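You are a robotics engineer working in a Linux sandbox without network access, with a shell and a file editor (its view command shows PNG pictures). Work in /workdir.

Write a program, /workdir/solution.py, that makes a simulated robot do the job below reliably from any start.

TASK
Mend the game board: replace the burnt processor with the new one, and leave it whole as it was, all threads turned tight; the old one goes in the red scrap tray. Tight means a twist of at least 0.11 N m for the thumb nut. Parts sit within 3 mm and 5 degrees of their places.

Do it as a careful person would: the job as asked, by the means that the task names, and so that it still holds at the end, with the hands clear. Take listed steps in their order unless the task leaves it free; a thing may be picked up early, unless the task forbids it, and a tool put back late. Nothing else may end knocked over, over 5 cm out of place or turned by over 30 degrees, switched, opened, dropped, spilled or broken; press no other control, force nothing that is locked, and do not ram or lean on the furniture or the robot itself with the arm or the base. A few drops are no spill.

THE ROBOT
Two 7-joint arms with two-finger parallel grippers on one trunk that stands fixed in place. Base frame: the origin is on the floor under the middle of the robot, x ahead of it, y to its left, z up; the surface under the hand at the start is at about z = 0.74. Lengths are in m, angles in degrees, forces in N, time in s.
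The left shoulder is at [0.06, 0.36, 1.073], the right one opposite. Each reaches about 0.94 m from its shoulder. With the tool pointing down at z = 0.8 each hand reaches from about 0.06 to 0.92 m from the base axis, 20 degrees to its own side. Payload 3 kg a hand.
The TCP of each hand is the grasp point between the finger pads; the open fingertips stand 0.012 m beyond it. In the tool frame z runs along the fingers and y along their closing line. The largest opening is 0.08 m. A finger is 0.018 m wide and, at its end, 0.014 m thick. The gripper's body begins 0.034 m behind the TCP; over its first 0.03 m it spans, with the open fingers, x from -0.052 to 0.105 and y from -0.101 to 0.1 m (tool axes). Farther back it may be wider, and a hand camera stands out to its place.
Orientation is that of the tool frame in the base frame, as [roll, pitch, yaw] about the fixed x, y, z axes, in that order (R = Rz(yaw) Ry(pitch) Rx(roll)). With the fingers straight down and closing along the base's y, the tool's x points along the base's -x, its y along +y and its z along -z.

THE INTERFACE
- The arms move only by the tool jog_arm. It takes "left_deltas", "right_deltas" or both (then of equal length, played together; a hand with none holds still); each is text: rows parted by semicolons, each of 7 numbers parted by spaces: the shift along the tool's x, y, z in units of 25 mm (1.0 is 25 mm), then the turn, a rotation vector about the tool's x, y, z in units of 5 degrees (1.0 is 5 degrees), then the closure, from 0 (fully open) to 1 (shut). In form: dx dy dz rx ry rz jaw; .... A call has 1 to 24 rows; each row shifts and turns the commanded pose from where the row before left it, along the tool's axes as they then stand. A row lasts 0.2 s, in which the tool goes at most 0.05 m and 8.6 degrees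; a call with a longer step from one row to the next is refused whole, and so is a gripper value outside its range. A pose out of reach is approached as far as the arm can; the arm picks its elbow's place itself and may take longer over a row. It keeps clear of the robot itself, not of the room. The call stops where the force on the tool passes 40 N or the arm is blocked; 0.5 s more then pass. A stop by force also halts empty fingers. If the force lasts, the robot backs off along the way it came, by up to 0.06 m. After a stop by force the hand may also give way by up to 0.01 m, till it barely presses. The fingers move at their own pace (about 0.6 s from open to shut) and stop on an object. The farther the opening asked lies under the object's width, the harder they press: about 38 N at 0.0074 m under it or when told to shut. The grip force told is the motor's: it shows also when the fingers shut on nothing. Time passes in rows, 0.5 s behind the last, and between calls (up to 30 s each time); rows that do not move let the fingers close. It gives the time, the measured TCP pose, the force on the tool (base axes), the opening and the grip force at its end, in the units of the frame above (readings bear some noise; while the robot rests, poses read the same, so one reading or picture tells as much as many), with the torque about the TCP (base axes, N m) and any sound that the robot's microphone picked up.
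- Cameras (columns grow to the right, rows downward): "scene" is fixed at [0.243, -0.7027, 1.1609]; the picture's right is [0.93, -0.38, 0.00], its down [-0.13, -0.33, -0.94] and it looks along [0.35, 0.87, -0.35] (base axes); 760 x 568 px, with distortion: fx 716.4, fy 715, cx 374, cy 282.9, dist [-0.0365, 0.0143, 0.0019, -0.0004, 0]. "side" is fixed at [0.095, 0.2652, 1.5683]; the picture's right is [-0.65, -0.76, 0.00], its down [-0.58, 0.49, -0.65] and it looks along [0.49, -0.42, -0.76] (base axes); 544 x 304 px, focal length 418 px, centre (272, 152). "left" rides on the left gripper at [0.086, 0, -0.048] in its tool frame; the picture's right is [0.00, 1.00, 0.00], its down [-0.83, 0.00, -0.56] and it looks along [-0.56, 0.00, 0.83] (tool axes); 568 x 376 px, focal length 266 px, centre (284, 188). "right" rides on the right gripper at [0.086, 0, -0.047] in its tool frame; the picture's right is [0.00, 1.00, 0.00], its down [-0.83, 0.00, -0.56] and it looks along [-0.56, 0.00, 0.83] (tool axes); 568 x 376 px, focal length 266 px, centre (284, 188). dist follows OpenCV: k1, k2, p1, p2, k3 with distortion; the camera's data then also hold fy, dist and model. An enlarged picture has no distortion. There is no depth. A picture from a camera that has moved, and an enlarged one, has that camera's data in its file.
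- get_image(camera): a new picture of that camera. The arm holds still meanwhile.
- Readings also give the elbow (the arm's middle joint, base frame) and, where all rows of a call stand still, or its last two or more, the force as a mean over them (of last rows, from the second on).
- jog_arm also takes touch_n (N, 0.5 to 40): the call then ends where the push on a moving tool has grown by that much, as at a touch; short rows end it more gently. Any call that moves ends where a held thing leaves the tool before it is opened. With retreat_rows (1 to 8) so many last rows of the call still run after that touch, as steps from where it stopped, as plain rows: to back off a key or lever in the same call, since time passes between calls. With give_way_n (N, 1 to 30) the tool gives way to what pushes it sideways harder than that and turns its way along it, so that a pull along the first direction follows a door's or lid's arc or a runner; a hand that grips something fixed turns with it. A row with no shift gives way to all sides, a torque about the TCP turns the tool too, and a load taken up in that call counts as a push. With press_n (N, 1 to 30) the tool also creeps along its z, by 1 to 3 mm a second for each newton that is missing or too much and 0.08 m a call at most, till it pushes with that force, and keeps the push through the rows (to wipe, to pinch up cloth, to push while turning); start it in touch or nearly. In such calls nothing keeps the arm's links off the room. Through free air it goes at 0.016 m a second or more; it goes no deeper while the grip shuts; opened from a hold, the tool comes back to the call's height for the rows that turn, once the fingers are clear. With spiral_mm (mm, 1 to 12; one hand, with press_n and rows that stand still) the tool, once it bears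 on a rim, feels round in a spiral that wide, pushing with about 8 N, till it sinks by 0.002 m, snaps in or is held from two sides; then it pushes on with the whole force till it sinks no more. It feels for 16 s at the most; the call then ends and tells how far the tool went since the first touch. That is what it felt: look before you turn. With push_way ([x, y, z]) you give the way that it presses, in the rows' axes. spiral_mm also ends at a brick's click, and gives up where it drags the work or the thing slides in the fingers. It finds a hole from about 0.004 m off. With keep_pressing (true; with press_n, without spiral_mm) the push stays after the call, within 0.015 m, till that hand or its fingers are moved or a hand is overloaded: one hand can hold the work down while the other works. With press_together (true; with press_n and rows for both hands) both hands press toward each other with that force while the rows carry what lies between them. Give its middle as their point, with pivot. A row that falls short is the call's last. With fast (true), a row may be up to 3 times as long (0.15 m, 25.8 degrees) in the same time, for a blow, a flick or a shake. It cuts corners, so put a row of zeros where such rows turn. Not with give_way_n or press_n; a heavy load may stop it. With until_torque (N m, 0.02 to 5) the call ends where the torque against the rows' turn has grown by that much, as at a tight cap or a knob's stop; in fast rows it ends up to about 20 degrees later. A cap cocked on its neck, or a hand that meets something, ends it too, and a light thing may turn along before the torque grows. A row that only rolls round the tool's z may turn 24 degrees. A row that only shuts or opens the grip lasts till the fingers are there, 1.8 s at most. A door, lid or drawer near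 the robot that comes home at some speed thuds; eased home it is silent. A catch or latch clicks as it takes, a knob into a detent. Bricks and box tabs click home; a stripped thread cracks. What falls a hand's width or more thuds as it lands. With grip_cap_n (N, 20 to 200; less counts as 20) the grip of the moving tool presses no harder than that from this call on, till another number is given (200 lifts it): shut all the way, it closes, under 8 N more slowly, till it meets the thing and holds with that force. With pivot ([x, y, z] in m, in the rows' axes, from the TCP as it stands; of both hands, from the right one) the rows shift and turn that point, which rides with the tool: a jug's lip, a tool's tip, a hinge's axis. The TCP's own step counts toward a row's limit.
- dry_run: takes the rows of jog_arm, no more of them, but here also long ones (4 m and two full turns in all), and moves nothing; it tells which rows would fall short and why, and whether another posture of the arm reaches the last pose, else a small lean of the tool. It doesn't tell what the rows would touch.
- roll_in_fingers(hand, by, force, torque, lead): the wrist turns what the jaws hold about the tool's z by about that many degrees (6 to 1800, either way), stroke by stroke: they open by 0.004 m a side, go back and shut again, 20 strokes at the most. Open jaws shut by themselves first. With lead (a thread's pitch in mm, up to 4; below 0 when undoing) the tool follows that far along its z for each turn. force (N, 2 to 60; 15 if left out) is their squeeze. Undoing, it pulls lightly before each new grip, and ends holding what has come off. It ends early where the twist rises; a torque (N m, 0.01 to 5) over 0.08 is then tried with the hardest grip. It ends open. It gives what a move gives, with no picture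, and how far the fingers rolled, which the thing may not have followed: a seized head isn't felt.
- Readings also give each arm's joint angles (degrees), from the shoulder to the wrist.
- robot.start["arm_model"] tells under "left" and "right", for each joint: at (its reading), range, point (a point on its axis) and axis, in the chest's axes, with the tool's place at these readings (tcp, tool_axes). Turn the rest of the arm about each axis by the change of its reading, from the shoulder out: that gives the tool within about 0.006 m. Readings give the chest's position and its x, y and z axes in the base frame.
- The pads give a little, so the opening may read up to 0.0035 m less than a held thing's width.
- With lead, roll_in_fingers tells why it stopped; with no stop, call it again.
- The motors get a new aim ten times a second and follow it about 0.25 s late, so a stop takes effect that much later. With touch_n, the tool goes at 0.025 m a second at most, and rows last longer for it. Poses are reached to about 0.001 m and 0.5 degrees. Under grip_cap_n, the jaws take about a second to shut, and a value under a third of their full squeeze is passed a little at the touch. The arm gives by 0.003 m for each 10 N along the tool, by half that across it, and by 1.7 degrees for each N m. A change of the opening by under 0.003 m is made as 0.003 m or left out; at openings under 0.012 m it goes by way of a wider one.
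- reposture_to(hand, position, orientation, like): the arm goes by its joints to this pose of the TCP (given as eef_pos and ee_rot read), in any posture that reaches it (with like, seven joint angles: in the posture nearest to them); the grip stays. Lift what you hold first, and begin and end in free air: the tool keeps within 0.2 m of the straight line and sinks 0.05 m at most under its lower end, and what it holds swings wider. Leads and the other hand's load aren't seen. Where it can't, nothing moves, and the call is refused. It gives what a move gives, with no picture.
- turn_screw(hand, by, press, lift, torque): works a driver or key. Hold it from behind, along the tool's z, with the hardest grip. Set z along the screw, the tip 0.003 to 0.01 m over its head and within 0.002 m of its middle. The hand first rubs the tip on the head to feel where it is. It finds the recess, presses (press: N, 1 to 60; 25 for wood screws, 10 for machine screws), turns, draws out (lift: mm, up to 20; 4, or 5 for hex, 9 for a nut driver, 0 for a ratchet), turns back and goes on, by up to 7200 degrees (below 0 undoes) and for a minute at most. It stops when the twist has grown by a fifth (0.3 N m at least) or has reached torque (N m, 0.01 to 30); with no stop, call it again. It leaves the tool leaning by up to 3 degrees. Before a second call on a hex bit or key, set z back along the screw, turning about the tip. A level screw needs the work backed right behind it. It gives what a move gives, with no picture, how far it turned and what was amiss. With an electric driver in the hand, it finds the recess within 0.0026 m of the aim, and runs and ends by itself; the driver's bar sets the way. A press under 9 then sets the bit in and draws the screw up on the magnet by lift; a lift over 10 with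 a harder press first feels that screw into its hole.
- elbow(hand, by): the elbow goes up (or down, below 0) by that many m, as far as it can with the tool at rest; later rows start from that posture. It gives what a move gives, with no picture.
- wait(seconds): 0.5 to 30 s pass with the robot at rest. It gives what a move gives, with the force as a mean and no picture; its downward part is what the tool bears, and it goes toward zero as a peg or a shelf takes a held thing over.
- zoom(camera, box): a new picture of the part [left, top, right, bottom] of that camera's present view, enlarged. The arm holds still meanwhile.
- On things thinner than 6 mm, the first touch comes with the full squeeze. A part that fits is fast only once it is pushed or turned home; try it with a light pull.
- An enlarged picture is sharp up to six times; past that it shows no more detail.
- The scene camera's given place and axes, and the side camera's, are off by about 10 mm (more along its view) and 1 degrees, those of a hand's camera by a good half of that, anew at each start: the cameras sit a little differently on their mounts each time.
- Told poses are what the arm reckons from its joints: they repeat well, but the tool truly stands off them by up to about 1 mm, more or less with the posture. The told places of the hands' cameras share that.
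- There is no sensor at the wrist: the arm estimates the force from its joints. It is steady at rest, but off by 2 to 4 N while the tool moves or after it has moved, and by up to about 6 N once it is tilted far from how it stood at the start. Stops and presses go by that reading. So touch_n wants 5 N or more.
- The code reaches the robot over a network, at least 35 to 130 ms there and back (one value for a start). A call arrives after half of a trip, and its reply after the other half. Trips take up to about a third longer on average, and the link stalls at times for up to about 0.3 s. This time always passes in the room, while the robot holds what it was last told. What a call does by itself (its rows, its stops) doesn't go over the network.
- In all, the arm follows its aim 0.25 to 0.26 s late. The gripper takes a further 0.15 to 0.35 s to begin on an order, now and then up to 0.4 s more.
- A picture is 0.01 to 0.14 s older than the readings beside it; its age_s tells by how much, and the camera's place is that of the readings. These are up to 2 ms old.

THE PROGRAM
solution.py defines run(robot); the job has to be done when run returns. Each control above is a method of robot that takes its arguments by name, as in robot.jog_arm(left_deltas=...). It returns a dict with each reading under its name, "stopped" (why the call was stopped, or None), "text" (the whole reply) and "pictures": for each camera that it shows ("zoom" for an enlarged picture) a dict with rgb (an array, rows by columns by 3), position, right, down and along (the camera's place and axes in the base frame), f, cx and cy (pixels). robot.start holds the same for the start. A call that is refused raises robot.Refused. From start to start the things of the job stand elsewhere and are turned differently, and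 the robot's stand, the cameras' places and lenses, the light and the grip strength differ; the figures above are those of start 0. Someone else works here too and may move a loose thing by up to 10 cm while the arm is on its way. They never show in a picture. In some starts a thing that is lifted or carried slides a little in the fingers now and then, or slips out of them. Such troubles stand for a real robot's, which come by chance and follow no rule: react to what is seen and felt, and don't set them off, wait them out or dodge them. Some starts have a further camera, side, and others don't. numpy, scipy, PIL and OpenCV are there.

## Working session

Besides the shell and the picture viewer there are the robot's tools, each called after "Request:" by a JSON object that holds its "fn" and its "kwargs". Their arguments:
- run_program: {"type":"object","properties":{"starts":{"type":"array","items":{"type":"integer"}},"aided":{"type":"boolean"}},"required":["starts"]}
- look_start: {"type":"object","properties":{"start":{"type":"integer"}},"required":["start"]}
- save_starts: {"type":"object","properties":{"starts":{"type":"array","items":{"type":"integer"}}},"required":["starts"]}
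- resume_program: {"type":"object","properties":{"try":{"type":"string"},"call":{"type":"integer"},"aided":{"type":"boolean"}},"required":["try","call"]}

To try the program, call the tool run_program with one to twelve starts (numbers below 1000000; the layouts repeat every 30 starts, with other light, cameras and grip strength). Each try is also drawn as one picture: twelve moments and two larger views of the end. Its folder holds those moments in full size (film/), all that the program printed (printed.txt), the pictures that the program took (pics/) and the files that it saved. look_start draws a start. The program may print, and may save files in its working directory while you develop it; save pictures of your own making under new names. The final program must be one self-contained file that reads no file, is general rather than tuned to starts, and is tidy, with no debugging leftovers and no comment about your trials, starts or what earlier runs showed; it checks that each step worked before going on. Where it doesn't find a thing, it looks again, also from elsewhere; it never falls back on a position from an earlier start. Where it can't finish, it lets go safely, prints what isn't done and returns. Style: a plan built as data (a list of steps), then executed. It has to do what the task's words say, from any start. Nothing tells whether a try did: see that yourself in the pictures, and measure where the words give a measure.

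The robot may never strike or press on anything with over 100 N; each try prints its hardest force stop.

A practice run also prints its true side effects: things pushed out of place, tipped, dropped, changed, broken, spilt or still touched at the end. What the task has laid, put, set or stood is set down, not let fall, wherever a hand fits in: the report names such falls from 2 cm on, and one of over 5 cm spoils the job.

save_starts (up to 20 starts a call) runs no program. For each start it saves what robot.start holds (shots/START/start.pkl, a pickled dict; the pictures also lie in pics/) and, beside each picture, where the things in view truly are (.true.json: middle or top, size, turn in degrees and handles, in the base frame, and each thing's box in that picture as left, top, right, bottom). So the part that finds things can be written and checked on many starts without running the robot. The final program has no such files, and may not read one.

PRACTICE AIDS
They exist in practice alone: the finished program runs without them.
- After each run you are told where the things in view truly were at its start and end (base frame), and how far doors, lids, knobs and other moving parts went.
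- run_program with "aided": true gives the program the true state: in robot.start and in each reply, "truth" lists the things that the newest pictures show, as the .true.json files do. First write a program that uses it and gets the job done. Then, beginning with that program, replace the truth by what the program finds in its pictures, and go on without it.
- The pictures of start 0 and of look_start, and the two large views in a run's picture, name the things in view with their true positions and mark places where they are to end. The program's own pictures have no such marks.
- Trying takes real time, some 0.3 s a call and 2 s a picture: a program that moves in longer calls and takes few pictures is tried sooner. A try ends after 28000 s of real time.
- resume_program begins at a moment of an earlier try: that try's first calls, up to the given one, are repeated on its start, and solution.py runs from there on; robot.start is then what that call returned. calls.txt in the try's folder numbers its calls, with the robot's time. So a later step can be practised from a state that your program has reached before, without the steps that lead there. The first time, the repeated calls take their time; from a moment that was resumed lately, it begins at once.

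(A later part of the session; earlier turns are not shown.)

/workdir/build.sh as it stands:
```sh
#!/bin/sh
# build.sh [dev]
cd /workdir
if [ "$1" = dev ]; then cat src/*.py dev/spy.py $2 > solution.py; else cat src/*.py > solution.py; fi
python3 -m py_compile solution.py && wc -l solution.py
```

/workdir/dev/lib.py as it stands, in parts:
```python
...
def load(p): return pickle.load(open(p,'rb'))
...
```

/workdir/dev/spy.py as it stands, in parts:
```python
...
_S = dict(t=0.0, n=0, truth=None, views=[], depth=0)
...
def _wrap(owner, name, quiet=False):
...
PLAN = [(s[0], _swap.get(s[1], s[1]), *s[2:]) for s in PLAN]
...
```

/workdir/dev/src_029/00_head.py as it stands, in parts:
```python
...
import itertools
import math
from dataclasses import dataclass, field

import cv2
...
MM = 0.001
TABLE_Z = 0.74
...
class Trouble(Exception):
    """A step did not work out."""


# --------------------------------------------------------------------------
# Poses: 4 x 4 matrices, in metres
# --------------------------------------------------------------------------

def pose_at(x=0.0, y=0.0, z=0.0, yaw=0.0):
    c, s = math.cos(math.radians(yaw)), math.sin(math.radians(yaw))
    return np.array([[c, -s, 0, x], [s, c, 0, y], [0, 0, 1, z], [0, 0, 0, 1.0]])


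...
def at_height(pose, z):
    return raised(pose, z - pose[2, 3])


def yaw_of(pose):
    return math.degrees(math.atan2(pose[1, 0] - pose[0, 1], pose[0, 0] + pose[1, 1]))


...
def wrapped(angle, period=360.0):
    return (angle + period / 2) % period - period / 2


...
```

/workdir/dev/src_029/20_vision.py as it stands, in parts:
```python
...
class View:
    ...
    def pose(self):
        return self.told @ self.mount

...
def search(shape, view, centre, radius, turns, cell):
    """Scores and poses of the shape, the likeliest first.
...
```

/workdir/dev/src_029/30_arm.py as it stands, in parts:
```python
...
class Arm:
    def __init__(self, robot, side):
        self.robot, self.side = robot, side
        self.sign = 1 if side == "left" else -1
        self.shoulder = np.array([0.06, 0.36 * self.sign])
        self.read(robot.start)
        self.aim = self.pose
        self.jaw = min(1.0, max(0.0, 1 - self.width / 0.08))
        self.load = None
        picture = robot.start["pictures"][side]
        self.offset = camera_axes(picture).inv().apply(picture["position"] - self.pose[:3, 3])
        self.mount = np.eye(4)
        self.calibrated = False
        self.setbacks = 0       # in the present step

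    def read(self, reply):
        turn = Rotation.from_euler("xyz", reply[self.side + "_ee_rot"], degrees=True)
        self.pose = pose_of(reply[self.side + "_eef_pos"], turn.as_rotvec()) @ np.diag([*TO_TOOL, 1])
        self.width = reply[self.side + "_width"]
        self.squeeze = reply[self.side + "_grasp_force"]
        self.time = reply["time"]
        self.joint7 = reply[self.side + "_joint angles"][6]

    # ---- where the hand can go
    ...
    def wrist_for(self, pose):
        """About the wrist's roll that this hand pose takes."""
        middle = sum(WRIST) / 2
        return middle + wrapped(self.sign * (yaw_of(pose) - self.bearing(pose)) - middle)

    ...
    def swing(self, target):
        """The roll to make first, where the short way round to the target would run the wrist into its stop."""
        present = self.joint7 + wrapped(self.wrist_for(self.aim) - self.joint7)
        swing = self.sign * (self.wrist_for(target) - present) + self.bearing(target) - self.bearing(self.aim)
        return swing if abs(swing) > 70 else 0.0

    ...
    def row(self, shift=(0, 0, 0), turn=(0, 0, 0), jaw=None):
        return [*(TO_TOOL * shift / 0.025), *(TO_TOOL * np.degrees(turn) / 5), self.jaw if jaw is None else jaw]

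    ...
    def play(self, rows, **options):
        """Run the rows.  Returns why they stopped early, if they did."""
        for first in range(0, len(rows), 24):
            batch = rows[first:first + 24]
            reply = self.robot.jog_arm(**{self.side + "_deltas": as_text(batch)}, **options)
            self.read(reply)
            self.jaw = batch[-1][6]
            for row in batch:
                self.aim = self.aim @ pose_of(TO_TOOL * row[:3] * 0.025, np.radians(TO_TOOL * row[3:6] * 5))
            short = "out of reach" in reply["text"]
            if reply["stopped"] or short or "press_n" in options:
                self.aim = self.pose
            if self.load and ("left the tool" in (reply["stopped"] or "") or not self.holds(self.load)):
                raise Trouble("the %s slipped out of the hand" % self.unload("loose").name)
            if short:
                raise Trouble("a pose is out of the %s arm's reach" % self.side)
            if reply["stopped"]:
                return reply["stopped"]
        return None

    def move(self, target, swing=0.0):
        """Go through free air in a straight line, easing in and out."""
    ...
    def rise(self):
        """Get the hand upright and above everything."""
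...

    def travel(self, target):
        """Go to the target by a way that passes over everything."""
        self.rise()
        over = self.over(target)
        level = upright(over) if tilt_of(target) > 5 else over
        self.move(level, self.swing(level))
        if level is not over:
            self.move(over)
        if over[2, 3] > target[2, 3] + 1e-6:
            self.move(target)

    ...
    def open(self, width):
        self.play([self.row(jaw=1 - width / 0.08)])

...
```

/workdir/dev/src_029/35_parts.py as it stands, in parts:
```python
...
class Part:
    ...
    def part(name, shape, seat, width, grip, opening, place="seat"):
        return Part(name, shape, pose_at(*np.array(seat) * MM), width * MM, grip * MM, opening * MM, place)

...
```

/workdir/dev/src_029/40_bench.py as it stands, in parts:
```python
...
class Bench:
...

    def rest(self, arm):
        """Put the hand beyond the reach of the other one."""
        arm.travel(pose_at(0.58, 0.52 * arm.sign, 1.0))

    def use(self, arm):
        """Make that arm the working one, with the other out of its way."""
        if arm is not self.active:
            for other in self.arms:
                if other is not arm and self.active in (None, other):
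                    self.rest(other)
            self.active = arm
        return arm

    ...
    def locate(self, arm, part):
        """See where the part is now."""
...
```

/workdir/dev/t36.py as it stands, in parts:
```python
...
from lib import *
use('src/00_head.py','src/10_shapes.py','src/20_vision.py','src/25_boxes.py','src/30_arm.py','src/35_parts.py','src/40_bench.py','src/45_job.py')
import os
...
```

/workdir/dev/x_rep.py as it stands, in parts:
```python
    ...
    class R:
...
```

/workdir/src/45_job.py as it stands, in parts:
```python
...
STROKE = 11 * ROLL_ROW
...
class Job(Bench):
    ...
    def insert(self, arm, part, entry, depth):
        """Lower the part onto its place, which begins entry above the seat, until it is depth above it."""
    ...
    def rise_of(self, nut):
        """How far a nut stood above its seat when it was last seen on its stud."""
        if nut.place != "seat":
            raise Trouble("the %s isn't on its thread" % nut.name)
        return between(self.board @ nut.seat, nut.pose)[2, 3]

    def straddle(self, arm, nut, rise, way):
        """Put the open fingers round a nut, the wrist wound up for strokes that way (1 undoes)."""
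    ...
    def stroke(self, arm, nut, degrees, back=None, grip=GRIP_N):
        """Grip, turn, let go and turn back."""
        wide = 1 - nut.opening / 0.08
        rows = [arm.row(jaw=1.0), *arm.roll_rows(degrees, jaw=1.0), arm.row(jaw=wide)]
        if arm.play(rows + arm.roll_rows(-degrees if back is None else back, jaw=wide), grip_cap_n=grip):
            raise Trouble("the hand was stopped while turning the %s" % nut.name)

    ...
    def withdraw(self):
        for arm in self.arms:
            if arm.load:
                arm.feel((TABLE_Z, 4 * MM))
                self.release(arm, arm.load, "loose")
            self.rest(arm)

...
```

```bash
cd /workdir; cat > dev/t70.py <<'EOF'
import pickle,glob,re,json,math,numpy as np
from scipy.spatial.transform import Rotation as R
from scipy.optimize import least_squares
s=pickle.load(open(sorted(glob.glob('shots/*/start.pkl'))[0],'rb'))
M=s['arm_model']
def fk(side,q):
    m=M[side]; T=np.eye(4)
    for a,p,x,at in zip(q,m['point'],m['axis'],m['at']):
        x=np.array(x)/np.linalg.norm(x); Rm=R.from_rotvec(x*math.radians(a-at)).as_matrix()
        A=np.eye(4);A[:3,:3]=Rm;A[:3,3]=np.array(p)-Rm@p; T=T@A
    E=np.eye(4);E[:3,:3]=np.array(m['tool_axes']).T;E[:3,3]=m['tcp']
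    T=T@E;T[2,3]+=1.073
    return T
def ik(side,T,like):
    def f(q):
        F=fk(side,q)
        return np.r_[(F[:3,3]-T[:3,3])*1e3,R.from_matrix(F[:3,:3].T@T[:3,:3]).as_rotvec()*300,(q-like)*0.01]
    return least_squares(f,like).x
if __name__=='__main__':
  rows=[]
  for d in sorted(glob.glob('runs/0[23]*/log.txt')):
    side=None;last=False
    for l in open(d):
        m=re.search(r' \. \S+ ([lr]) n\d+',l)
        if m: side={'l':'left','r':'right'}[m.group(1)]
        if 'POSTURE' in l:
            q=np.array(json.loads(l[l.index('['):]))
            bad=abs(q[2])>90
            if bad and not last: rows.append((d[5:-8],l[:7],side,q))
            last=bad
  print(len(rows))
  for d,t,side,q in rows:
    sign=1 if side=='left' else -1
    T=fk(side,q); T[2,3]=1.0
    q0=ik(side,T,q)
    x,y=T[:2,3]-(0.06,0.36*sign); b=math.degrees(math.atan2(y,x))
    U=T[:3,:3]*[-1,1,-1]; yaw=math.degrees(math.atan2(U[1,0],U[0,0]))
    w=-52+(sign*(yaw-b)+52+180)%360-180
    q1=ik(side,T,np.array([-sign*b,9,0,119,0,52,w]))
    P=np.array([fk(side,q0+(q1-q0)*u) for u in np.linspace(0,1,21)])
    dev=np.linalg.norm(P[:,:2,3]-T[:2,3],axis=1).max(); sink=1.0-P[:,2,3].min(); tilt=np.degrees(np.arccos(-P[:,2,2].clip(-1,1))).max()
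    print(d,t,side[0],'r%.2f'%math.hypot(x,y),np.round(q0).astype(int),np.round(q1).astype(int),'dev %.3f sink %.3f tilt %.0f'%(dev,sink,tilt))
EOF
python3 dev/t70.py
```

```text
123
027_start175  287.4  r r0.28 [ -61  -76   55  166   53   85 -107] [ -5 -48   0 171   0  57 -63] dev 0.014 sink 0.000 tilt 2
027_start175  301.1  r r0.48 [-55 -47  79 134  50  68 -62] [ 31  -6   0 137   0  49 -26] dev 0.022 sink 0.000 tilt 10
027_start175  384.5  r r0.27 [-38 -76  53 167  51  84 -85] [ 15 -50   0 172   0  58 -42] dev 0.013 sink 0.000 tilt 2
027_start175  394.2  r r0.54 [-120  -23   99  123   27   56  -36] [-17   4   0 124   0  52 -17] dev 0.011 sink 0.000 tilt 10
027_start175  441.1  r r0.54 [-120  -23   99  123   27   56  -36] [-17   4   0 124   0  52 -17] dev 0.011 sink 0.000 tilt 10
027_start180  302.9  r r0.28 [-60 -76  55 166  53  84 -49] [ -5 -48   0 171   0  57  -5] dev 0.013 sink 0.000 tilt 2
027_start180  314.2  r r0.54 [-120  -24   98  123   29   57  -37] [-17   4   0 125   0  51 -17] dev 0.011 sink 0.000 tilt 10
027_start180  392.8  l r0.27 [-38 -77  53 168  52  85 -28] [ 15 -51   0 172   0  58  15] dev 0.013 sink 0.000 tilt 2
027_start180  408.1  r r0.63 [-56 -46 104 103  47  71  34] [ 62  17   0 106   0  57  62] dev 0.054 sink 0.000 tilt 23
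027_start180  429.3  l r0.56 [-63 -48  91 118  52  71   6] [ 40   6   0 122   0  52  40] dev 0.039 sink 0.000 tilt 17
027_start180  465.3  l r0.55 [-118  -40   92  121   45   65  -48] [-17   4   0 124   0  52 -17] dev 0.026 sink 0.000 tilt 14
027_start180  555.6  l r0.52 [-40 -56  84 124  58  76  18] [ 57   1   0 129   0  50  57] dev 0.042 sink 0.000 tilt 16
027_start180  567.7  l r0.54 [-120  -23   99  123   28   57  -37] [-17   4   0 124   0  52 -17] dev 0.011 sink 0.000 tilt 10
027_start180  615.1  l r0.40 [-26 -52  67 147  51  69   5] [ 44 -20   0 152   0  49  44] dev 0.013 sink 0.000 tilt 6
027_start180  776.6  l r0.55 [-124  -17  104  123   20   54  -31] [-17   4   0 124   0  52 -17] dev 0.008 sink 0.000 tilt 8
027_start180  787.3  r r0.28 [-104   35  118  146  143  -58 -109] [ -5 -48   0 171   0  57  25] dev 0.152 sink 0.103 tilt 26
027_start180  797.5  r r0.56 [-71 -24 104 120  28  57  10] [ 37   6   0 122   0  52  30] dev 0.012 sink 0.000 tilt 12
027_start181  272.0  r r0.28 [-61 -76  55 166  53  85 -17] [ -5 -48   0 171   0  57  27] dev 0.014 sink 0.000 tilt 2
027_start181  285.0  r r0.54 [-65 -47  89 121  51  70  32] [ 35   4   0 125   0  51  67] dev 0.035 sink 0.000 tilt 16
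027_start181  361.4  r r0.27 [-39 -77  54 167  52  85   4] [ 15 -51   0 172   0  59  47] dev 0.013 sink 0.000 tilt 2
027_start181  458.4  r r0.55 [-108  -31   95  122   37   61  -32] [ -7   4   0 124   0  52  -7] dev 0.017 sink 0.000 tilt 12
027_start181  562.0  r r0.43 [-25 -44  70 143  46  64  14] [ 48 -15   0 146   0  49  48] dev 0.012 sink 0.000 tilt 6
027_start181  815.5  r r0.28 [-104   35  118  146  143  -58 -108] [ -5 -48   0 171   0  57  27] dev 0.152 sink 0.103 tilt 26
027_start181  825.4  r r0.53 [-66 -27  93 125  33  58   7] [ 32   3   0 127   0  51  30] dev 0.013 sink 0.000 tilt 10
027_start182  248.6  l r0.28 [ 120   76 -125  166   53   84  -14] [ -5 -48   0 171   0  57  30] dev 0.179 sink 0.174 tilt 61
027_start182  259.0  l r0.31 [ 116   68 -122  161   53   79  -47] [ -5 -39   0 166   0  53  -5] dev 0.156 sink 0.184 tilt 53
027_start182  310.4  l r0.36 [ 154   65 -116  153   56   78   -1] [ 42 -28   0 158   0  50  43] dev 0.135 sink 0.189 tilt 45
027_start182  327.0  l r0.27 [ 142   77 -126  167   52   85    6] [ 15 -51   0 172   0  58  49] dev 0.184 sink 0.170 tilt 63
027_start182  335.1  l r0.31 [ 136   68 -122  161   53   79    7] [ 15 -39   0 166   0  53  49] dev 0.155 sink 0.184 tilt 52
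027_start182  381.3  l r0.39 [ 141   61 -112  148   56   77   -8] [ 35 -22   0 153   0  49  35] dev 0.117 sink 0.185 tilt 40
027_start182  416.8  l r0.51 [ 89  54 -98 128  57  74 -36] [  3  -2   0 132   0  50   3] dev 0.080 sink 0.157 tilt 25
027_start182  510.7  l r0.36 [ 153   67 -115  153   58   80   -2] [ 42 -28   0 158   0  50  43] dev 0.138 sink 0.190 tilt 46
027_start182  747.2  l r0.31 [ 137   49 -140  164   33   61  -31] [ -5 -39   0 166   0  53  -5] dev 0.126 sink 0.181 tilt 43
027_start182  915.3  l r0.55 [ 85 -29 -96 122 -34  59   6] [-17   4   0 124   0  52 -17] dev 0.015 sink -0.000 tilt 12
027_start182 1086.8  l r0.50 [114 -28 -83 131 -34  58  85] [ 27  -3   0 133   0  50  60] dev 0.011 sink 0.000 tilt 8
027_start190  270.3  l r0.28 [ -61  -76   55  166   53   84 -103] [ -5 -48   0 171   0  57 -59] dev 0.014 sink 0.000 tilt 2
027_start190  283.6  l r0.54 [-67 -44  90 122  48  68 -54] [ 33   4   0 125   0  52 -21] dev 0.030 sink 0.000 tilt 15
027_start190  312.5  l r0.54 [-66 -40  91 123  45  64 -52] [ 33   3   0 126   0  51 -21] dev 0.025 sink 0.000 tilt 14
027_start190  361.8  l r0.27 [-38 -77  53 167  52  84 -82] [ 15 -51   0 172   0  58 -39] dev 0.013 sink 0.000 tilt 2
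027_start190  371.2  l r0.54 [-120  -24   98  123   28   57  -37] [-17   4   0 125   0  52 -17] dev 0.011 sink -0.000 tilt 10
027_start190  409.0  l r0.54 [-119  -24   98  123   28   57  -37] [-17   4   0 125   0  51 -17] dev 0.011 sink -0.000 tilt 10
027_start190  416.4  l r0.54 [-67 -44  90 122  48  68 -54] [ 33   3   0 125   0  51 -21] dev 0.030 sink 0.000 tilt 15
027_start190  449.6  l r0.54 [-117  -44   90  121   48   68  -50] [-17   4   0 125   0  51 -17] dev 0.031 sink -0.000 tilt 15
027_start190  589.2  l r0.66 [-77 -59  99  94  59  81  14] [46 23  0 98  0 59 46] dev 0.098 sink 0.000 tilt 30
027_start190  784.0  l r0.28 [-62 -79  56 166  55  87 -29] [ -5 -48   0 171   0  57  16] dev 0.016 sink 0.000 tilt 3
027_start190  798.1  l r0.55 [-67 -40  93 120  45  65   0] [ 36   5   0 123   0  52  30] dev 0.027 sink 0.000 tilt 15
027_start190  953.2  l r0.55 [-120  -22  100  123   26   56  -36] [-17   4   0 124   0  51 -17] dev 0.010 sink 0.000 tilt 10
027_start191  285.1  r r0.52 [-43 -28  88 128  34  58  61] [ 49   0   0 130   0  50  85] dev 0.012 sink 0.000 tilt 9
027_start191  323.1  r r0.54 [-72 -21 100 123  25  56  28] [ 31   4   0 124   0  52  46] dev 0.010 sink 0.000 tilt 9
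027_start191  367.6  r r0.27 [-37 -76  53 167  51  84 -13] [ 15 -50   0 172   0  59  30] dev 0.012 sink 0.000 tilt 1
027_start191  458.2  r r0.55 [-104  -32   97  121   37   61  -26] [ -1   5   0 123   0  52  -1] dev 0.018 sink 0.000 tilt 13
027_start191  641.6  r r0.37 [-20 -45  57 154  42  63   5] [ 37 -26   0 157   0  49  37] dev 0.005 sink 0.000 tilt 3
028_start105  262.4  l r0.28 [ 124   70 -129  167   48   79  -34] [ -5 -48   0 171   0  58   6] dev 0.170 sink 0.175 tilt 58
028_start105  268.5  l r0.28 [ 125   69 -129  167   48   78  -33] [ -5 -48   0 171   0  58   6] dev 0.169 sink 0.175 tilt 58
028_start105  281.3  l r0.31 [ 126   62 -126  162   48   74   -4] [  0 -39   0 166   0  53  35] dev 0.145 sink 0.183 tilt 50
028_start105  297.7  l r0.37 [ 120   36 -135  155   30   56 -203] [ -16  -26    0  157    0   50 -180] dev 0.081 sink 0.162 tilt 31
028_start105  321.7  l r0.36 [ 108   44 -125  154   40   62 -211] [ -17  -27    0  157    0   50 -180] dev 0.093 sink 0.171 tilt 34
028_start105  357.2  l r0.37 [ 108   43 -124  153   40   62 -211] [ -16  -25    0  156    0   50 -180] dev 0.090 sink 0.169 tilt 33
028_start105  389.7  l r0.37 [ 118   37 -134  155   32   57 -205] [ -16  -27    0  157    0   50 -180] dev 0.083 sink 0.164 tilt 31
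028_start105  450.3  l r0.31 [ 124   64 -125  162   50   75   -5] [  0 -39   0 166   0  53  35] dev 0.148 sink 0.183 tilt 50
028_start105  466.6  l r0.37 [ 116   38 -131  155   33   57 -205] [ -16  -26    0  156    0   50 -180] dev 0.082 sink 0.164 tilt 31
028_start105  474.9  l r0.37 [ 100   49 -121  154   45   65  -95] [-21 -27   0 157   0  50 -60] dev 0.101 sink 0.175 tilt 36
028_start105  506.4  l r0.31 [ 103   71 -121  161   55   81   16] [-17 -39   0 166   0  53  60] dev 0.159 sink 0.184 tilt 54
028_start105  536.2  l r0.37 [ 109   43 -125  154   40   61 -211] [ -16  -26    0  156    0   49 -180] dev 0.090 sink 0.170 tilt 33
028_start105  566.0  l r0.36 [ 113   41 -129  155   36   60 -208] [ -16  -27    0  157    0   50 -180] dev 0.090 sink 0.169 tilt 33
028_start105  613.9  l r0.31 [ 122   66 -124  161   51   77   -7] [ -1 -39   0 166   0  54  35] dev 0.150 sink 0.183 tilt 51
028_start105  630.6  l r0.37 [ 113   41 -128  155   37   60 -209] [ -16  -26    0  157    0   50 -180] dev 0.088 sink 0.168 tilt 33
028_start105  638.7  l r0.37 [  97   52 -119  153   48   68  -97] [-21 -26   0 157   0  50 -60] dev 0.105 sink 0.178 tilt 38
028_start105  671.2  l r0.31 [ 130   70 -121  161   54   81   16] [ 10 -39   0 166   0  53  60] dev 0.159 sink 0.184 tilt 53
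028_start105  702.5  l r0.31 [ 155   50 -138  164   35   63 -208] [  15  -39    0  166    0   53 -180] dev 0.126 sink 0.180 tilt 44
028_start105  731.3  l r0.36 [ 105   49 -122  154   45   66  -95] [-16 -27   0 157   0  50 -60] dev 0.103 sink 0.176 tilt 37
028_start105  804.4  l r0.31 [ 124   64 -125  162   50   75   -5] [  0 -39   0 166   0  53  34] dev 0.148 sink 0.183 tilt 50
028_start105  820.6  l r0.36 [ 119   38 -132  155   33   58 -206] [ -14  -27    0  157    0   50 -180] dev 0.085 sink 0.166 tilt 32
028_start105  859.4  l r0.36 [  95   64 -116  153   56   77   17] [-17 -28   0 158   0  50  60] dev 0.131 sink 0.188 tilt 44
028_start105  889.8  l r0.37 [ 109   43 -125  154   40   61 -211] [ -16  -26    0  156    0   50 -180] dev 0.090 sink 0.169 tilt 33
028_start105  918.4  l r0.36 [ 105   48 -123  154   44   65  -95] [-16 -27   0 157   0  50 -61] dev 0.101 sink 0.176 tilt 36
028_start105  930.0  l r0.39 [  92   44 -119  150   43   63  -94] [-26 -22   0 153   0  49 -60] dev 0.086 sink 0.167 tilt 32
028_start105  970.4  l r0.31 [ 124   63 -125  161   49   75   -6] [ -1 -39   0 165   0  53  34] dev 0.146 sink 0.183 tilt 50
028_start105  986.6  l r0.37 [ 117   38 -133  155   33   57 -205] [ -16  -27    0  157    0   50 -180] dev 0.084 sink 0.165 tilt 31
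028_start105 1009.1  l r0.36 [ 109   44 -126  155   39   62 -211] [ -17  -27    0  157    0   50 -180] dev 0.093 sink 0.171 tilt 34
028_start105 1053.6  l r0.37 [ 108   43 -124  153   40   62 -211] [ -16  -26    0  156    0   50 -180] dev 0.089 sink 0.169 tilt 33
028_start105 1073.9  l r0.36 [ 109   44 -126  154   40   62 -211] [ -16  -27    0  157    0   50 -180] dev 0.093 sink 0.171 tilt 34
028_start105 1133.0  l r0.31 [ 124   64 -125  162   50   75   -5] [ -1 -39   0 166   0  53  34] dev 0.148 sink 0.183 tilt 50
028_start105 1146.1  l r0.37 [ 101   47 -122  154   44   64  -94] [-21 -27   0 157   0  50 -60] dev 0.098 sink 0.174 tilt 36
028_start105 1159.8  l r0.37 [ 115   37 -132  154   32   57 -205] [ -17  -25    0  156    0   50 -180] dev 0.079 sink 0.162 tilt 30
028_start105 1182.9  l r0.37 [ 108   44 -126  155   40   61 -211] [ -17  -27    0  157    0   50 -180] dev 0.094 sink 0.172 tilt 34
028_start105 1223.7  l r0.31 [ 120   70 -121  161   54   81   16] [  0 -39   0 166   0  53  61] dev 0.159 sink 0.184 tilt 53
028_start105 1251.2  l r0.37 [ 117   38 -133  155   32   57 -205] [ -16  -27    0  157    0   50 -180] dev 0.084 sink 0.165 tilt 31
028_start105 1289.0  l r0.31 [ 125   62 -126  162   49   74   -4] [  0 -39   0 166   0  53  34] dev 0.145 sink 0.183 tilt 49
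028_start105 1305.4  l r0.37 [ 119   36 -134  155   30   56 -204] [ -16  -26    0  156    0   50 -180] dev 0.080 sink 0.162 tilt 30
028_start105 1328.5  l r0.37 [ 108   44 -126  154   39   62 -211] [ -17  -27    0  157    0   50 -181] dev 0.092 sink 0.170 tilt 34
028_start105 1363.4  l r0.31 [ 145   47 -143  164   31   60 -204] [   0  -39    0  166    0   54 -180] dev 0.123 sink 0.179 tilt 43
028_start105 1395.6  l r0.37 [ 121   36 -136  155   29   56 -203] [ -16  -27    0  157    0   50 -180] dev 0.081 sink 0.163 tilt 30
028_start112  274.9  r r0.28 [ 125   69 -129  167   48   78  -33] [ -5 -48   0 171   0  57   6] dev 0.169 sink 0.177 tilt 58
028_start112  280.8  r r0.28 [ 126   68 -130  167   47   77  -32] [ -5 -48   0 171   0  57   6] dev 0.168 sink 0.177 tilt 57
028_start112  352.1  r r0.27 [ 148   69 -131  168   46   77  -12] [ 15 -50   0 172   0  58  26] dev 0.173 sink 0.174 tilt 59
028_start112  358.0  r r0.27 [ 150   68 -132  169   45   76  -10] [ 15 -50   0 172   0  58  27] dev 0.172 sink 0.174 tilt 59
028_start112  437.1  r r0.39 [ 144   58 -113  149   54   73   -7] [ 35 -23   0 154   0  49  34] dev 0.112 sink 0.183 tilt 38
028_start112  749.2  r r0.31 [ 131   53 -134  163   39   65  -36] [ -5 -39   0 166   0  53  -5] dev 0.132 sink 0.181 tilt 45
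028_start118  252.2  l r0.28 [-61 -76  55 166  53  84 -32] [ -5 -48   0 171   0  57  12] dev 0.014 sink 0.000 tilt 2
028_start118  262.8  l r0.60 [-91 -43 101 109  46  69  10] [ 23  13   0 112   0  55  39] dev 0.042 sink 0.000 tilt 20
028_start118  337.3  l r0.27 [-38 -77  53 167  52  84 -11] [ 15 -50   0 172   0  58  32] dev 0.013 sink 0.000 tilt 2
028_start118  345.5  l r0.54 [-123  -17  103  124   21   54  -32] [-17   4   0 125   0  51 -17] dev 0.008 sink -0.000 tilt 8
028_start118  391.4  l r0.60 [-89 -48  97 109  51  72   8] [ 23  13   0 113   0  54  40] dev 0.051 sink 0.000 tilt 21
028_start118  725.9  l r0.28 [-63 -79  56 166  55  87 -19] [ -5 -48   0 171   0  57  27] dev 0.016 sink 0.000 tilt 2
028_start118  738.1  l r0.62 [-96 -41 107 105  43  68   3] [ 23  16   0 107   0  56  30] dev 0.045 sink 0.000 tilt 23
028_start175  473.1  r r0.28 [ -61  -76   55  166   53   84 -107] [ -5 -48   0 171   0  57 -63] dev 0.014 sink 0.000 tilt 2
028_start175  485.0  r r0.48 [-55 -43  79 134  48  66 -62] [ 31  -6   0 137   0  49 -27] dev 0.019 sink 0.000 tilt 10
028_start175  564.2  r r0.27 [-38 -76  53 167  51  84 -85] [ 15 -50   0 172   0  59 -42] dev 0.013 sink 0.000 tilt 1
028_start175  572.8  r r0.54 [-118  -33   94  123   38   61  -44] [-17   4   0 125   0  51 -17] dev 0.018 sink -0.000 tilt 12
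028_start175  639.0  r r0.54 [-100  -50   88  121   54   72  -36] [  1   4   0 125   0  51   0] dev 0.039 sink 0.000 tilt 16
028_start175  870.4  r r0.45 [-52 -56  76 137  56  74  19] [ 32 -10   0 142   0  49  60] dev 0.026 sink 0.000 tilt 10
028_start175  908.8  r r0.45 [-47 -41  74 139  45  64 -94] [ 32 -11   0 142   1  49 -61] dev 0.013 sink 0.000 tilt 8
028_start175 1006.1  r r0.28 [-104   35  118  146  143  -58 -108] [ -5 -48   0 171   0  57  26] dev 0.151 sink 0.104 tilt 26
028_start175 1017.9  r r0.50 [-60 -37  84 130  43  63  -1] [ 30  -2   0 133   1  49  30] dev 0.017 sink 0.000 tilt 11
028_start175 1170.7  r r0.45 [-48 -47  74 139  50  67  24] [ 32 -11   0 143   0  48  60] dev 0.017 sink 0.000 tilt 8
028_start182  237.5  l r0.28 [ 136   60 -138  168   38   69   -2] [ -5 -48   0 171   0  57  29] dev 0.157 sink 0.178 tilt 53
028_start182  244.4  l r0.28 [ 131   63 -134  168   42   72   -5] [ -5 -48   0 171   0  57  29] dev 0.162 sink 0.177 tilt 55
028_start182  316.5  l r0.27 [ 151   67 -133  169   44   75   13] [ 15 -50   0 172   0  58  49] dev 0.171 sink 0.174 tilt 58
028_start182  322.9  l r0.27 [ 152   67 -134  169   43   74   14] [ 15 -50   0 172   0  58  49] dev 0.170 sink 0.174 tilt 58
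028_start182  672.5  l r0.28 [-104   35  118  146  143  -58 -121] [ -5 -48   0 171   0  57  14] dev 0.153 sink 0.102 tilt 27
028_start182  683.7  l r0.53 [-69 -33  90 126  39  61   3] [ 26   1   0 128   0  51  30] dev 0.017 sink 0.000 tilt 11
033_start182  284.7  l r0.36 [ 146   42 -130  156   36   60   21] [ 15 -28   0 158   0  50  49] dev 0.094 sink 0.171 tilt 34
```

```bash
cd /workdir; cat dev/probe_tight.py; for r in 105 243 244 246 259; do echo == $r; cat runs/033_start$r/printed.txt; grep "TRUTH thumb" runs/033_start$r/log.txt | sed 's/  */ /g' | (head -2; echo ...; tail -12); done
```

```text
# ======================= development only: measure the nuts' tightness after the job
def _yaw(job, arm, nut):
    job.robot.get_image(camera=arm.side)
    tr = _S["truth"]; tr = tr["things"] if isinstance(tr, dict) else tr
    at = (job.board @ nut.seat)[:2, 3]
    t = min((t for t in tr if t["name"] == "thumb nut"), key=lambda t: math.dist(t["centre"][:2], at))
    b = [t["yaw"] for t in tr if t["name"] == "game board"][0]
    return t["yaw"] - b if math.dist(t["centre"][:2], at) < 0.01 else math.nan
_stroke, _gain = Job.stroke, []
def _watched(self, arm, nut, degrees, back=None, grip=GRIP_N):
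    y = _yaw(self, arm, nut) if grip == FIRM_N else None
    _stroke(self, arm, nut, degrees, back, grip)
    if y is not None: _gain.append("%s %+.0f" % (nut.name[0], wrapped(_yaw(self, arm, nut) - y)))
Job.stroke = _watched
def _probe(job):
    arm, out = job.active, []
    for name in ("first nut", "second nut"):
        nut = job.parts[name]; job.see_board(arm)
        job.straddle(arm, nut, 0.0, -1); start = arm.aim; y0 = _yaw(job, arm, nut)
        r = job.robot.roll_in_fingers(hand=arm.side, by=180, lead=0.7, force=20, torque=0.2); arm.read(r); arm.aim = arm.pose
        arm.open(nut.opening); arm.move(start, arm.swing(start)); y1 = _yaw(job, arm, nut)
        _stroke(job, arm, nut, -STROKE, 0, 200); y2 = _yaw(job, arm, nut)
        out.append("%s: at .2 Nm %+.0f (%s), hardest grip %+.0f" % (name, wrapped(y1 - y0), "reached" if "torque asked" in r["text"] else r["text"][-80:], wrapped(y2 - y0)))
    print("last strokes gained", ", ".join(_gain), "|", "; ".join(out))
PLAN.insert(len(PLAN) - 1, ("probe", _probe))
== 105
last strokes gained s -40, f +1, s -1 | first nut: at .2 Nm +0 (0, 0.0, 0.0], [0.0, 1.0, 0.0], [0.0, 0.0, 1.0]]
fingers rolled: 180.0
strokes: 2), hardest grip +0; second nut: at .2 Nm +0 (reached), hardest grip -2
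The board is mended.
sim time 904, calls 552
 0.0 0 TRUTH thumb nut1 [702, 120, 811] yaw 11 tilt 0
 0.0 0 TRUTH thumb nut2 [749, 88, 811] yaw 11 tilt 0
...
== 243
  trouble: the grip missed the second nut
last strokes gained s -23, f -3, s -1 | first nut: at .2 Nm +0 (0, 0.0, 0.0], [0.0, 1.0, 0.0], [0.0, 0.0, 1.0]]
fingers rolled: 180.0
strokes: 2), hardest grip +0; second nut: at .2 Nm -1 (0, 0.0, 0.0], [0.0, 1.0, 0.0], [0.0, 0.0, 1.0]]
fingers rolled: 180.0
strokes: 3), hardest grip -11
The board is mended.
sim time 960, calls 616
 0.0 0 TRUTH thumb nut1 [680, 119, 811] yaw -18 tilt 0
 0.0 0 TRUTH thumb nut2 [706, 69, 811] yaw -18 tilt 0
...
== 244
  trouble: the grip missed the fan guard
last strokes gained s -37, f +0, s -1 | first nut: at .2 Nm +0 (0, 0.0, 0.0], [0.0, 1.0, 0.0], [0.0, 0.0, 1.0]]
fingers rolled: 180.0
strokes: 3), hardest grip +0; second nut: at .2 Nm +0 (0, 0.0, 0.0], [0.0, 1.0, 0.0], [0.0, 0.0, 1.0]]
fingers rolled: 180.0
strokes: 4), hardest grip -1
The board is mended.
sim time 941, calls 595
 0.0 0 TRUTH thumb nut1 [562, 60, 811] yaw -34 tilt 0
 0.0 0 TRUTH thumb nut2 [572, 4, 811] yaw -34 tilt 0
...
== 246
  trouble: the first nut slipped out of the hand
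  trouble: the grip missed the first nut
last strokes gained s -12, f +0, s +0 | first nut: at .2 Nm +2 (reached), hardest grip +0; second nut: at .2 Nm -1 (0, 0.0, 0.0], [0.0, 1.0, 0.0], [0.0, 0.0, 1.0]]
fingers rolled: 180.0
strokes: 2), hardest grip -5
The board is mended.
sim time 1029, calls 668
 0.0 0 TRUTH thumb nut1 [619, 77, 811] yaw -8 tilt 0
 0.0 0 TRUTH thumb nut2 [653, 32, 811] yaw -8 tilt 0
...
== 259
last strokes gained s -67, f +0, s +0 | first nut: at .2 Nm +0 (0, 0.0, 0.0], [0.0, 1.0, 0.0], [0.0, 0.0, 1.0]]
fingers rolled: 180.0
strokes: 3), hardest grip +0; second nut: at .2 Nm -1 (0, 0.0, 0.0], [0.0, 1.0, 0.0], [0.0, 0.0, 1.0]]
fingers rolled: 180.0
strokes: 2), hardest grip -1
The board is mended.
sim time 960, calls 595
 0.0 0 TRUTH thumb nut1 [628, -50, 811] yaw 22 tilt 0
 0.0 0 TRUTH thumb nut2 [680, -73, 811] yaw 22 tilt 0
...
```

```bash
cd /workdir; cat dev/t60.py; cat > dev/t71.py <<'EOF'
import pickle,sys,glob,math
for d in sorted(glob.glob('runs/%s_*'%sys.argv[1])):
    try: V=pickle.load(open(d+'/views.pkl','rb'))
    except Exception: continue
    print(d); last=None; out=[]
    for v in V:
        tr=v['truth']
        if not tr: continue
        tr=tr['things'] if isinstance(tr,dict) else tr
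        b=[t for t in tr if t['name']=='game board']; n=[t for t in tr if t['name']=='thumb nut']; g=[t for t in tr if t['name']=='fan guard']
        if not b or len(n)<2 or not g: continue
        if any(t['centre'][2]<0.80 for t in n): out=[]; continue
        n.sort(key=lambda t:t['centre'][0]*math.cos(math.radians(b[0]['yaw']+45))+t['centre'][1]*math.sin(math.radians(b[0]['yaw']+45)))
        s=' '.join('%.1f/%+.0f'%(t['centre'][2]*1e3,(t['yaw']-b[0]['yaw']+180)%360-180) for t in n)+' g%.1f/%s'%(g[0]['centre'][2]*1e3,g[0].get('tilt'))
        if s!=last: out.append('%d: %s'%(v['n'],s)); last=s
    print('   '+' | '.join(out[-9:]))
EOF
python3 dev/t71.py 033; python3 - <<'EOF'
import pickle
V=pickle.load(open('/workdir/runs/033_start243/views.pkl','rb'))
tr=V[-1]['truth']; tr=tr['things'] if isinstance(tr,dict) else tr
for t in tr:
    if 'nut' in t['name'] or 'guard' in t['name']: print(t)
print(V[-1]['truth'].keys() if isinstance(V[-1]['truth'],dict) else '')
EOF
```

```text
import glob,re,sys
for r in sorted(glob.glob("runs/"+sys.argv[1]+"_*")):
    L=open(r+'/log.txt',errors='ignore').read().splitlines()
    board=None; out=[]; phase=''; tilts=[]
    for l in L:
        m=re.search(r' board +\(([-\d.]+) ([-\d.]+) ([-\d.]+)',l)
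        if m: board=float(m.group(3))
        m=re.search(r'located <(\w+) nut seat> \(([-\d.]+) ([-\d.]+) ([-\d.]+)',l)
        if m: out.append('%s%.1f'%(m.group(1)[0],float(m.group(4))-board-66))
        if 'twist_home =>' in l: out.append('T')
        m=re.search(r'TRUTH (fan guard1|heat sink1).*tilt (\d+)',l)
        if m and 'T' in out and (not out[-1].startswith('[') or out[-1]!='[%s]'%m.group(2)): out.append('[%s]'%m.group(2))
    print(r[5:],' '.join(out))
runs/033_start105
   408: 813.0/-19 824.0/+127 g803.0/0 | 419: 813.0/-19 815.0/-98 g803.0/0 | 431: 813.0/-19 813.0/-65 g803.0/0 | 448: 813.0/-19 811.0/-51 g803.0/1 | 469: 813.0/-19 811.0/-104 g803.0/1 | 483: 811.0/-98 811.0/-104 g803.0/0 | 503: 811.0/-158 811.0/-103 g802.0/0 | 524: 811.0/-158 811.0/-104 g802.0/0
runs/033_start182
   
runs/033_start243
   448: 812.0/-83 824.0/-27 g803.0/0 | 457: 812.0/-82 815.0/+113 g803.0/0 | 470: 812.0/-82 813.0/+142 g803.0/0 | 490: 812.0/-82 811.0/+146 g803.0/1 | 514: 812.0/-82 811.0/+123 g803.0/1 | 531: 811.0/-56 811.0/+123 g802.0/0 | 580: 811.0/-56 811.0/+122 g802.0/0
runs/033_start244
   430: 813.0/-29 824.0/-116 g803.0/0 | 443: 813.0/-29 815.0/+9 g803.0/0 | 459: 813.0/-29 813.0/+11 g803.0/0 | 475: 813.0/-29 811.0/+41 g803.0/1 | 497: 813.0/-29 811.0/-13 g803.0/2 | 509: 811.0/-101 811.0/-12 g803.0/0 | 530: 811.0/+176 811.0/-12 g802.0/0 | 558: 811.0/+176 811.0/-13 g802.0/0
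runs/033_start246
   493: 812.0/-54 823.0/-106 g803.0/0 | 505: 812.0/-54 815.0/+33 g803.0/0 | 520: 812.0/-54 813.0/+35 g803.0/0 | 538: 812.0/-54 811.0/+53 g803.0/1 | 565: 812.0/-50 811.0/+34 g803.0/1 | 580: 811.0/-11 811.0/+33 g802.0/0 | 633: 811.0/-11 811.0/+32 g802.0/0
runs/033_start259
   430: 811.0/+6 824.0/+129 g803.0/0 | 440: 811.0/+6 815.0/+72 g803.0/0 | 458: 811.0/+6 813.0/+89 g803.0/0 | 478: 811.0/+6 811.0/+89 g803.0/0 | 501: 812.0/+7 811.0/-86 g803.0/1 | 513: 811.0/+75 811.0/-86 g802.0/0 | 559: 811.0/+75 811.0/-87 g802.0/0
{'name': 'fan guard', 'centre': [0.692, 0.094, 0.802], 'size': [0.05, 0.05, 0.006], 'yaw': -107.0, 'tilt': 0, 'foot_top_z': [0.799, 0.806]}
{'name': 'thumb nut', 'centre': [0.679, 0.119, 0.811], 'size': [0.017, 0.017, 0.011], 'yaw': -164.0, 'tilt': 0, 'foot_top_z': [0.806, 0.817]}
{'name': 'thumb nut', 'centre': [0.705, 0.069, 0.811], 'size': [0.017, 0.017, 0.011], 'yaw': 14.0, 'tilt': 0, 'foot_top_z': [0.805, 0.816]}
```

```bash
cd /workdir; python3 dev/t60.py 033; cat > dev/t72.py <<'EOF'
import pickle,sys,glob,math
for d in sorted(glob.glob('runs/%s_*'%sys.argv[1])):
    try: V=pickle.load(open(d+'/views.pkl','rb'))
    except Exception: continue
    print(d); last=None; out=[]
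    for v in V:
        tr=v['truth']
        if not tr: continue
        tr=tr['things'] if isinstance(tr,dict) else tr
        b=[t for t in tr if t['name']=='game board']; n=[t for t in tr if t['name']=='thumb nut' and t['centre'][2]>.8 and t['centre'][2]<.8135]; g=[t for t in tr if t['name']=='fan guard' and 0.8<t['centre'][2]<0.81]
        if not b or not g: continue
        n.sort(key=lambda t:t['centre'][0]*math.cos(math.radians(b[0]['yaw']+45))+t['centre'][1]*math.sin(math.radians(b[0]['yaw']+45)))
        s=' '.join('%.0f-%.0f'%tuple(1e3*z-800 for z in t['foot_top_z']) for t in n)+' g%.0f-%.0f/%s'%(*(1e3*z-800 for z in g[0]['foot_top_z']),g[0].get('tilt'))+' b%s'%b[0].get('tilt')
        if s!=last: out.append('%d: %s'%(v['n'],s)); last=s
    print('   '+' | '.join(out))
EOF
python3 dev/t72.py 033;  python3 dev/t72.py 032
```

```text
033_start105 f-0.3 f1.7 f3.8 s-0.1 s1.9 s3.6 f3.5 f1.4 s3.7 s1.7 s-0.3 f1.4 f0.0 s-0.4
033_start182 f0.2 f2.3 f3.9 s0.1 s2.2 s3.8
033_start243 f-0.1 f2.0 f3.6 s0.0 s2.2 s3.5 f3.7 f1.7 f0.6 s3.8 s1.8 s-0.3 f0.7 f-0.1 s-0.4
033_start244 f-0.3 f1.7 f3.7 s-0.1 s2.0 s3.5 f3.5 f1.4 s3.5 s1.6 s-0.5 f1.4 f0.0 s-0.5
033_start246 f0.0 f2.1 f3.5 s0.0 s2.2 s3.6 f3.7 f1.6 f0.7 s3.8 s1.7 s-0.3 f0.6 f0.0 s-0.3
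033_start259 f0.1 f2.2 f3.8 s0.1 s2.1 s3.8 f4.2 f2.1 f0.6 s4.2 s2.2 s0.0 f0.6 f0.0 s-0.2
runs/033_start105
   4: 6-17 6-17 g0-6/0 b0 | 39: 8-19 6-17 g0-6/0 b0 | 54: 6-17 g0-6/0 b0 | 86: 8-19 g0-6/0 b0 | 98:  g0-6/0 b0 | 393: 7-18 g0-6/0 b0 | 431: 7-18 7-18 g0-6/0 b0 | 448: 7-18 5-16 g-1-6/1 b0 | 483: 6-17 5-16 g-1-6/0 b0
runs/033_start182
   4: 6-17 6-17 g0-6/0 b0 | 37: 8-19 6-17 g0-6/0 b0 | 50: 6-17 g0-6/0 b0 | 85: 8-19 g0-6/0 b0 | 98:  g0-6/0 b0
runs/033_start243
   4: 6-17 6-17 g0-6/0 b0 | 44: 8-19 6-17 g0-6/0 b0 | 58: 6-17 g0-6/0 b0 | 95: 8-19 g0-6/0 b0 | 106:  g0-6/0 b0 | 403: 7-18 g0-6/0 b0 | 417: 6-17 g0-6/0 b0 | 470: 6-17 7-18 g0-6/0 b0 | 490: 6-17 5-16 g-1-6/1 b0 | 531: 6-17 5-16 g-1-6/0 b0
runs/033_start244
   4: 6-17 6-17 g0-6/0 b0 | 41: 8-19 6-17 g0-6/0 b0 | 56: 6-17 g0-6/0 b0 | 92: 8-19 g0-6/0 b0 | 107:  g0-6/0 b0 | 411: 7-18 g0-6/0 b0 | 459: 7-18 7-18 g0-6/0 b0 | 475: 7-18 5-16 g-1-6/1 b0 | 497: 7-18 5-16 g-1-7/2 b0 | 509: 6-17 5-16 g-1-6/0 b0
runs/033_start246
   4: 6-17 6-17 g0-6/0 b0 | 39: 8-19 6-17 g0-6/0 b0 | 50: 6-17 g0-6/0 b0 | 152: 8-19 g0-6/0 b0 | 165:  g0-6/0 b0 | 463: 7-18 g0-6/0 b0 | 477: 6-17 g0-6/0 b0 | 520: 6-17 7-18 g0-6/0 b0 | 538: 6-17 5-16 g-1-6/1 b0 | 580: 6-17 5-16 g-1-6/0 b0
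runs/033_start259
   4: 6-17 6-17 g0-6/0 b0 | 51: 8-19 6-17 g0-6/0 b0 | 63: 6-17 g0-6/0 b0 | 101: 8-19 g0-6/0 b0 | 119:  g0-6/0 b0 | 401: 8-19 g0-6/0 b0 | 414: 6-17 g0-6/0 b0 | 458: 6-17 8-19 g0-6/0 b0 | 478: 6-17 6-17 g0-6/0 b0 | 501: 6-17 5-16 g-1-6/1 b0 | 513: 5-16 5-16 g-1-5/0 b0 | 559: 5-16 5-16 g-1-6/0 b0 | 579: 5-16 5-16 g-1-5/0 b0
runs/032_start246
   4: 6-17 6-17 g0-6/0 b0
runs/032_start259
   4: 6-17 6-17 g0-6/0 b0
```

```bash
cd /workdir; cat dev/inject3.py; cp -r src dev/src_033; python3 - <<'EOF'
import re
def sub(f,a,b):
    s=open(f).read(); assert s.count(a)==1,(f,a,s.count(a)); open(f,'w').write(s.replace(a,b))
sub('src/00_head.py','import math\nfrom dataclasses','import math\nfrom contextlib import suppress\nfrom dataclasses')
sub('src/00_head.py','''    """A step did not work out."""
''','''    """A step did not work out."""


class OutOfReach(Trouble):
    """An arm fell short of a pose."""
''')
A='src/30_arm.py'
sub(A,'''        self.read(robot.start)
''','''        self.home = pose_at(0.58, 0.52 * self.sign, 1.0)    # beyond the reach of the other hand
        self.cramped = False    # has fallen short of a pose in its present posture
        self.read(robot.start)
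''')
sub(A,'''        self.joint7 = reply[self.side + "_joint angles"][6]
''','''        self.joints = reply[self.side + "_joint angles"]
''')
sub(A,'''present = self.joint7 + wrapped(self.wrist_for(self.aim) - self.joint7)''','''present = self.joints[6] + wrapped(self.wrist_for(self.aim) - self.joints[6])''')
sub(A,'''                raise Trouble("a pose is out of the %s arm's reach" % self.side)
''','''                self.cramped = True
                raise OutOfReach("a pose is out of the %s arm's reach" % self.side)
''')
sub(A,'''    def travel(self, target):
        """Go to the target by a way that passes over everything."""
        self.rise()
''','''    def unwind(self):
        """Go home and take up the plain posture again."""
        with suppress(OutOfReach):
            self.move(at_height(self.aim, self.home[2, 3]))
            self.move(self.home, self.swing(self.home))
        with suppress(self.robot.Refused):
            self.read(self.robot.reposture_to(hand=self.side, position=self.home[:3, 3].tolist(),
                                              orientation=[180, 0, 180],
                                              like=self.robot.start[self.side + "_joint angles"]))
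        self.aim, self.cramped = self.pose, False
        self.play([self.row()])

    def travel(self, target):
        """Go to the target by a way that passes over everything.

        Work near the shoulder can twist the upper arm round, which would then run the joints into their stops.
        """
        self.rise()
        if self.cramped or abs(self.joints[2]) > 90:
            self.unwind()
''')
B='src/40_bench.py'
sub(B,'''    def rest(self, arm):
        """Put the hand beyond the reach of the other one."""
        arm.travel(pose_at(0.58, 0.52 * arm.sign, 1.0))

''','')
sub(B,'self.rest(other)','other.travel(other.home)')
sub('src/45_job.py','self.rest(arm)','arm.travel(arm.home)')
EOF
grep -n "joint7\|\.rest(" src/*.py dev/spy.py dev/inject3.py
cat > dev/x_tight3.py <<'EOF'

# ======================= development only: how each nut ends, and again after backing the second one off
def _state(job, arm, nut):
    job.robot.get_image(camera=arm.side)
    tr = _S["truth"]; tr = tr["things"] if isinstance(tr, dict) else tr
    at = (job.board @ nut.seat)[:2, 3]
    t = min((t for t in tr if t["name"] == "thumb nut"), key=lambda t: math.dist(t["centre"][:2], at))
    b = [t["yaw"] for t in tr if t["name"] == "game board"][0]
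    return t["yaw"] - b if math.dist(t["centre"][:2], at) < 0.01 else math.nan
def _rises(job, arm):
    out = []
    for name in ("first nut", "second nut"):
        job.locate(arm, job.parts[name]); out.append("%.1f" % (job.rise_of(job.parts[name]) / MM))
    tr = _S["truth"]; tr = tr["things"] if isinstance(tr, dict) else tr
    return "[%s g%s]" % ("/".join(out), [t.get("tilt") for t in tr if t["name"] == "fan guard"])
def _strokes(job, arm, nut, way, grips):
    job.straddle(arm, nut, 0.0, way); y = _state(job, arm, nut); out = []
    for grip in grips:
        job.stroke(arm, nut, way * STROKE, grip=grip); z = _state(job, arm, nut)
        d = (z - y) * way; out.append("%d:%.0f" % (grip, (d + 30) % 360 - 30)); y = z
    return "%s%s(%s)" % (nut.name[0], "+" if way < 0 else "-", " ".join(out))
def _probe(job):
    arm = job.active; f, s = job.parts["first nut"], job.parts["second nut"]
    out = [_rises(job, arm), _strokes(job, arm, s, 1, (36, 28)), _rises(job, arm), _strokes(job, arm, s, -1, (20, 20, 20, 28, 36, 200, 200)), _rises(job, arm),
           _strokes(job, arm, f, -1, (36, 200)), _strokes(job, arm, f, 1, (36, 28)), _rises(job, arm), _strokes(job, arm, f, -1, (20, 20, 20, 28, 36, 200, 200)), _rises(job, arm)]
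    print(" ".join(out))
PLAN.insert(len(PLAN) - 1, ("probe", _probe))
_wrap(Arm, "unwind")
EOF
```

```text
# ======================= development only: parts near a shoulder, and a step that keeps failing
_free_spot = Job.free_spot
_near = {"heat sink": (0.318, 0.29), "second nut": (0.335, 0.385)}
def _close(self, part, wanted):
    if self.board[0, 3] > 0.465 and part.name in _near:
        x, y = _near.pop(part.name)
        return pose_at(x, y * self.active.sign, TABLE_Z, yaw_of(self.board))
    return _free_spot(self, part, wanted)
Job.free_spot = _close
_pick = Job.pick
_fail = {"fan": 3}
def _failing(self, arm, part, place):
    if place == "seat" and self.board[0, 3] > 0.465 and _fail.get(part.name):
        _fail[part.name] -= 1
        raise Trouble("(forced, %s)" % arm.side)
    return _pick(self, arm, part, place)
Job.pick = _failing
```

```bash
cd /workdir; cat > dev/inject4.py <<'EOF'

# ======================= development only: parts parked near a shoulder
_free_spot = Job.free_spot
_near = {"heat sink": (0.335, 0.27), "second nut": (0.345, 0.385)}
def _close(self, part, wanted):
    if 0.465 < self.board[0, 3] < 0.66 and math.dist(self.board[:2, 3], (0.505, 0.128)) > 0.008 and part.name in _near:
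        x, y = _near.pop(part.name)
        return pose_at(x, y * self.active.sign, TABLE_Z, yaw_of(self.board))
    return _free_spot(self, part, wanted)
Job.free_spot = _close
EOF
./build.sh dev "dev/inject4.py dev/x_tight3.py"
```

```text
1892 solution.py
```

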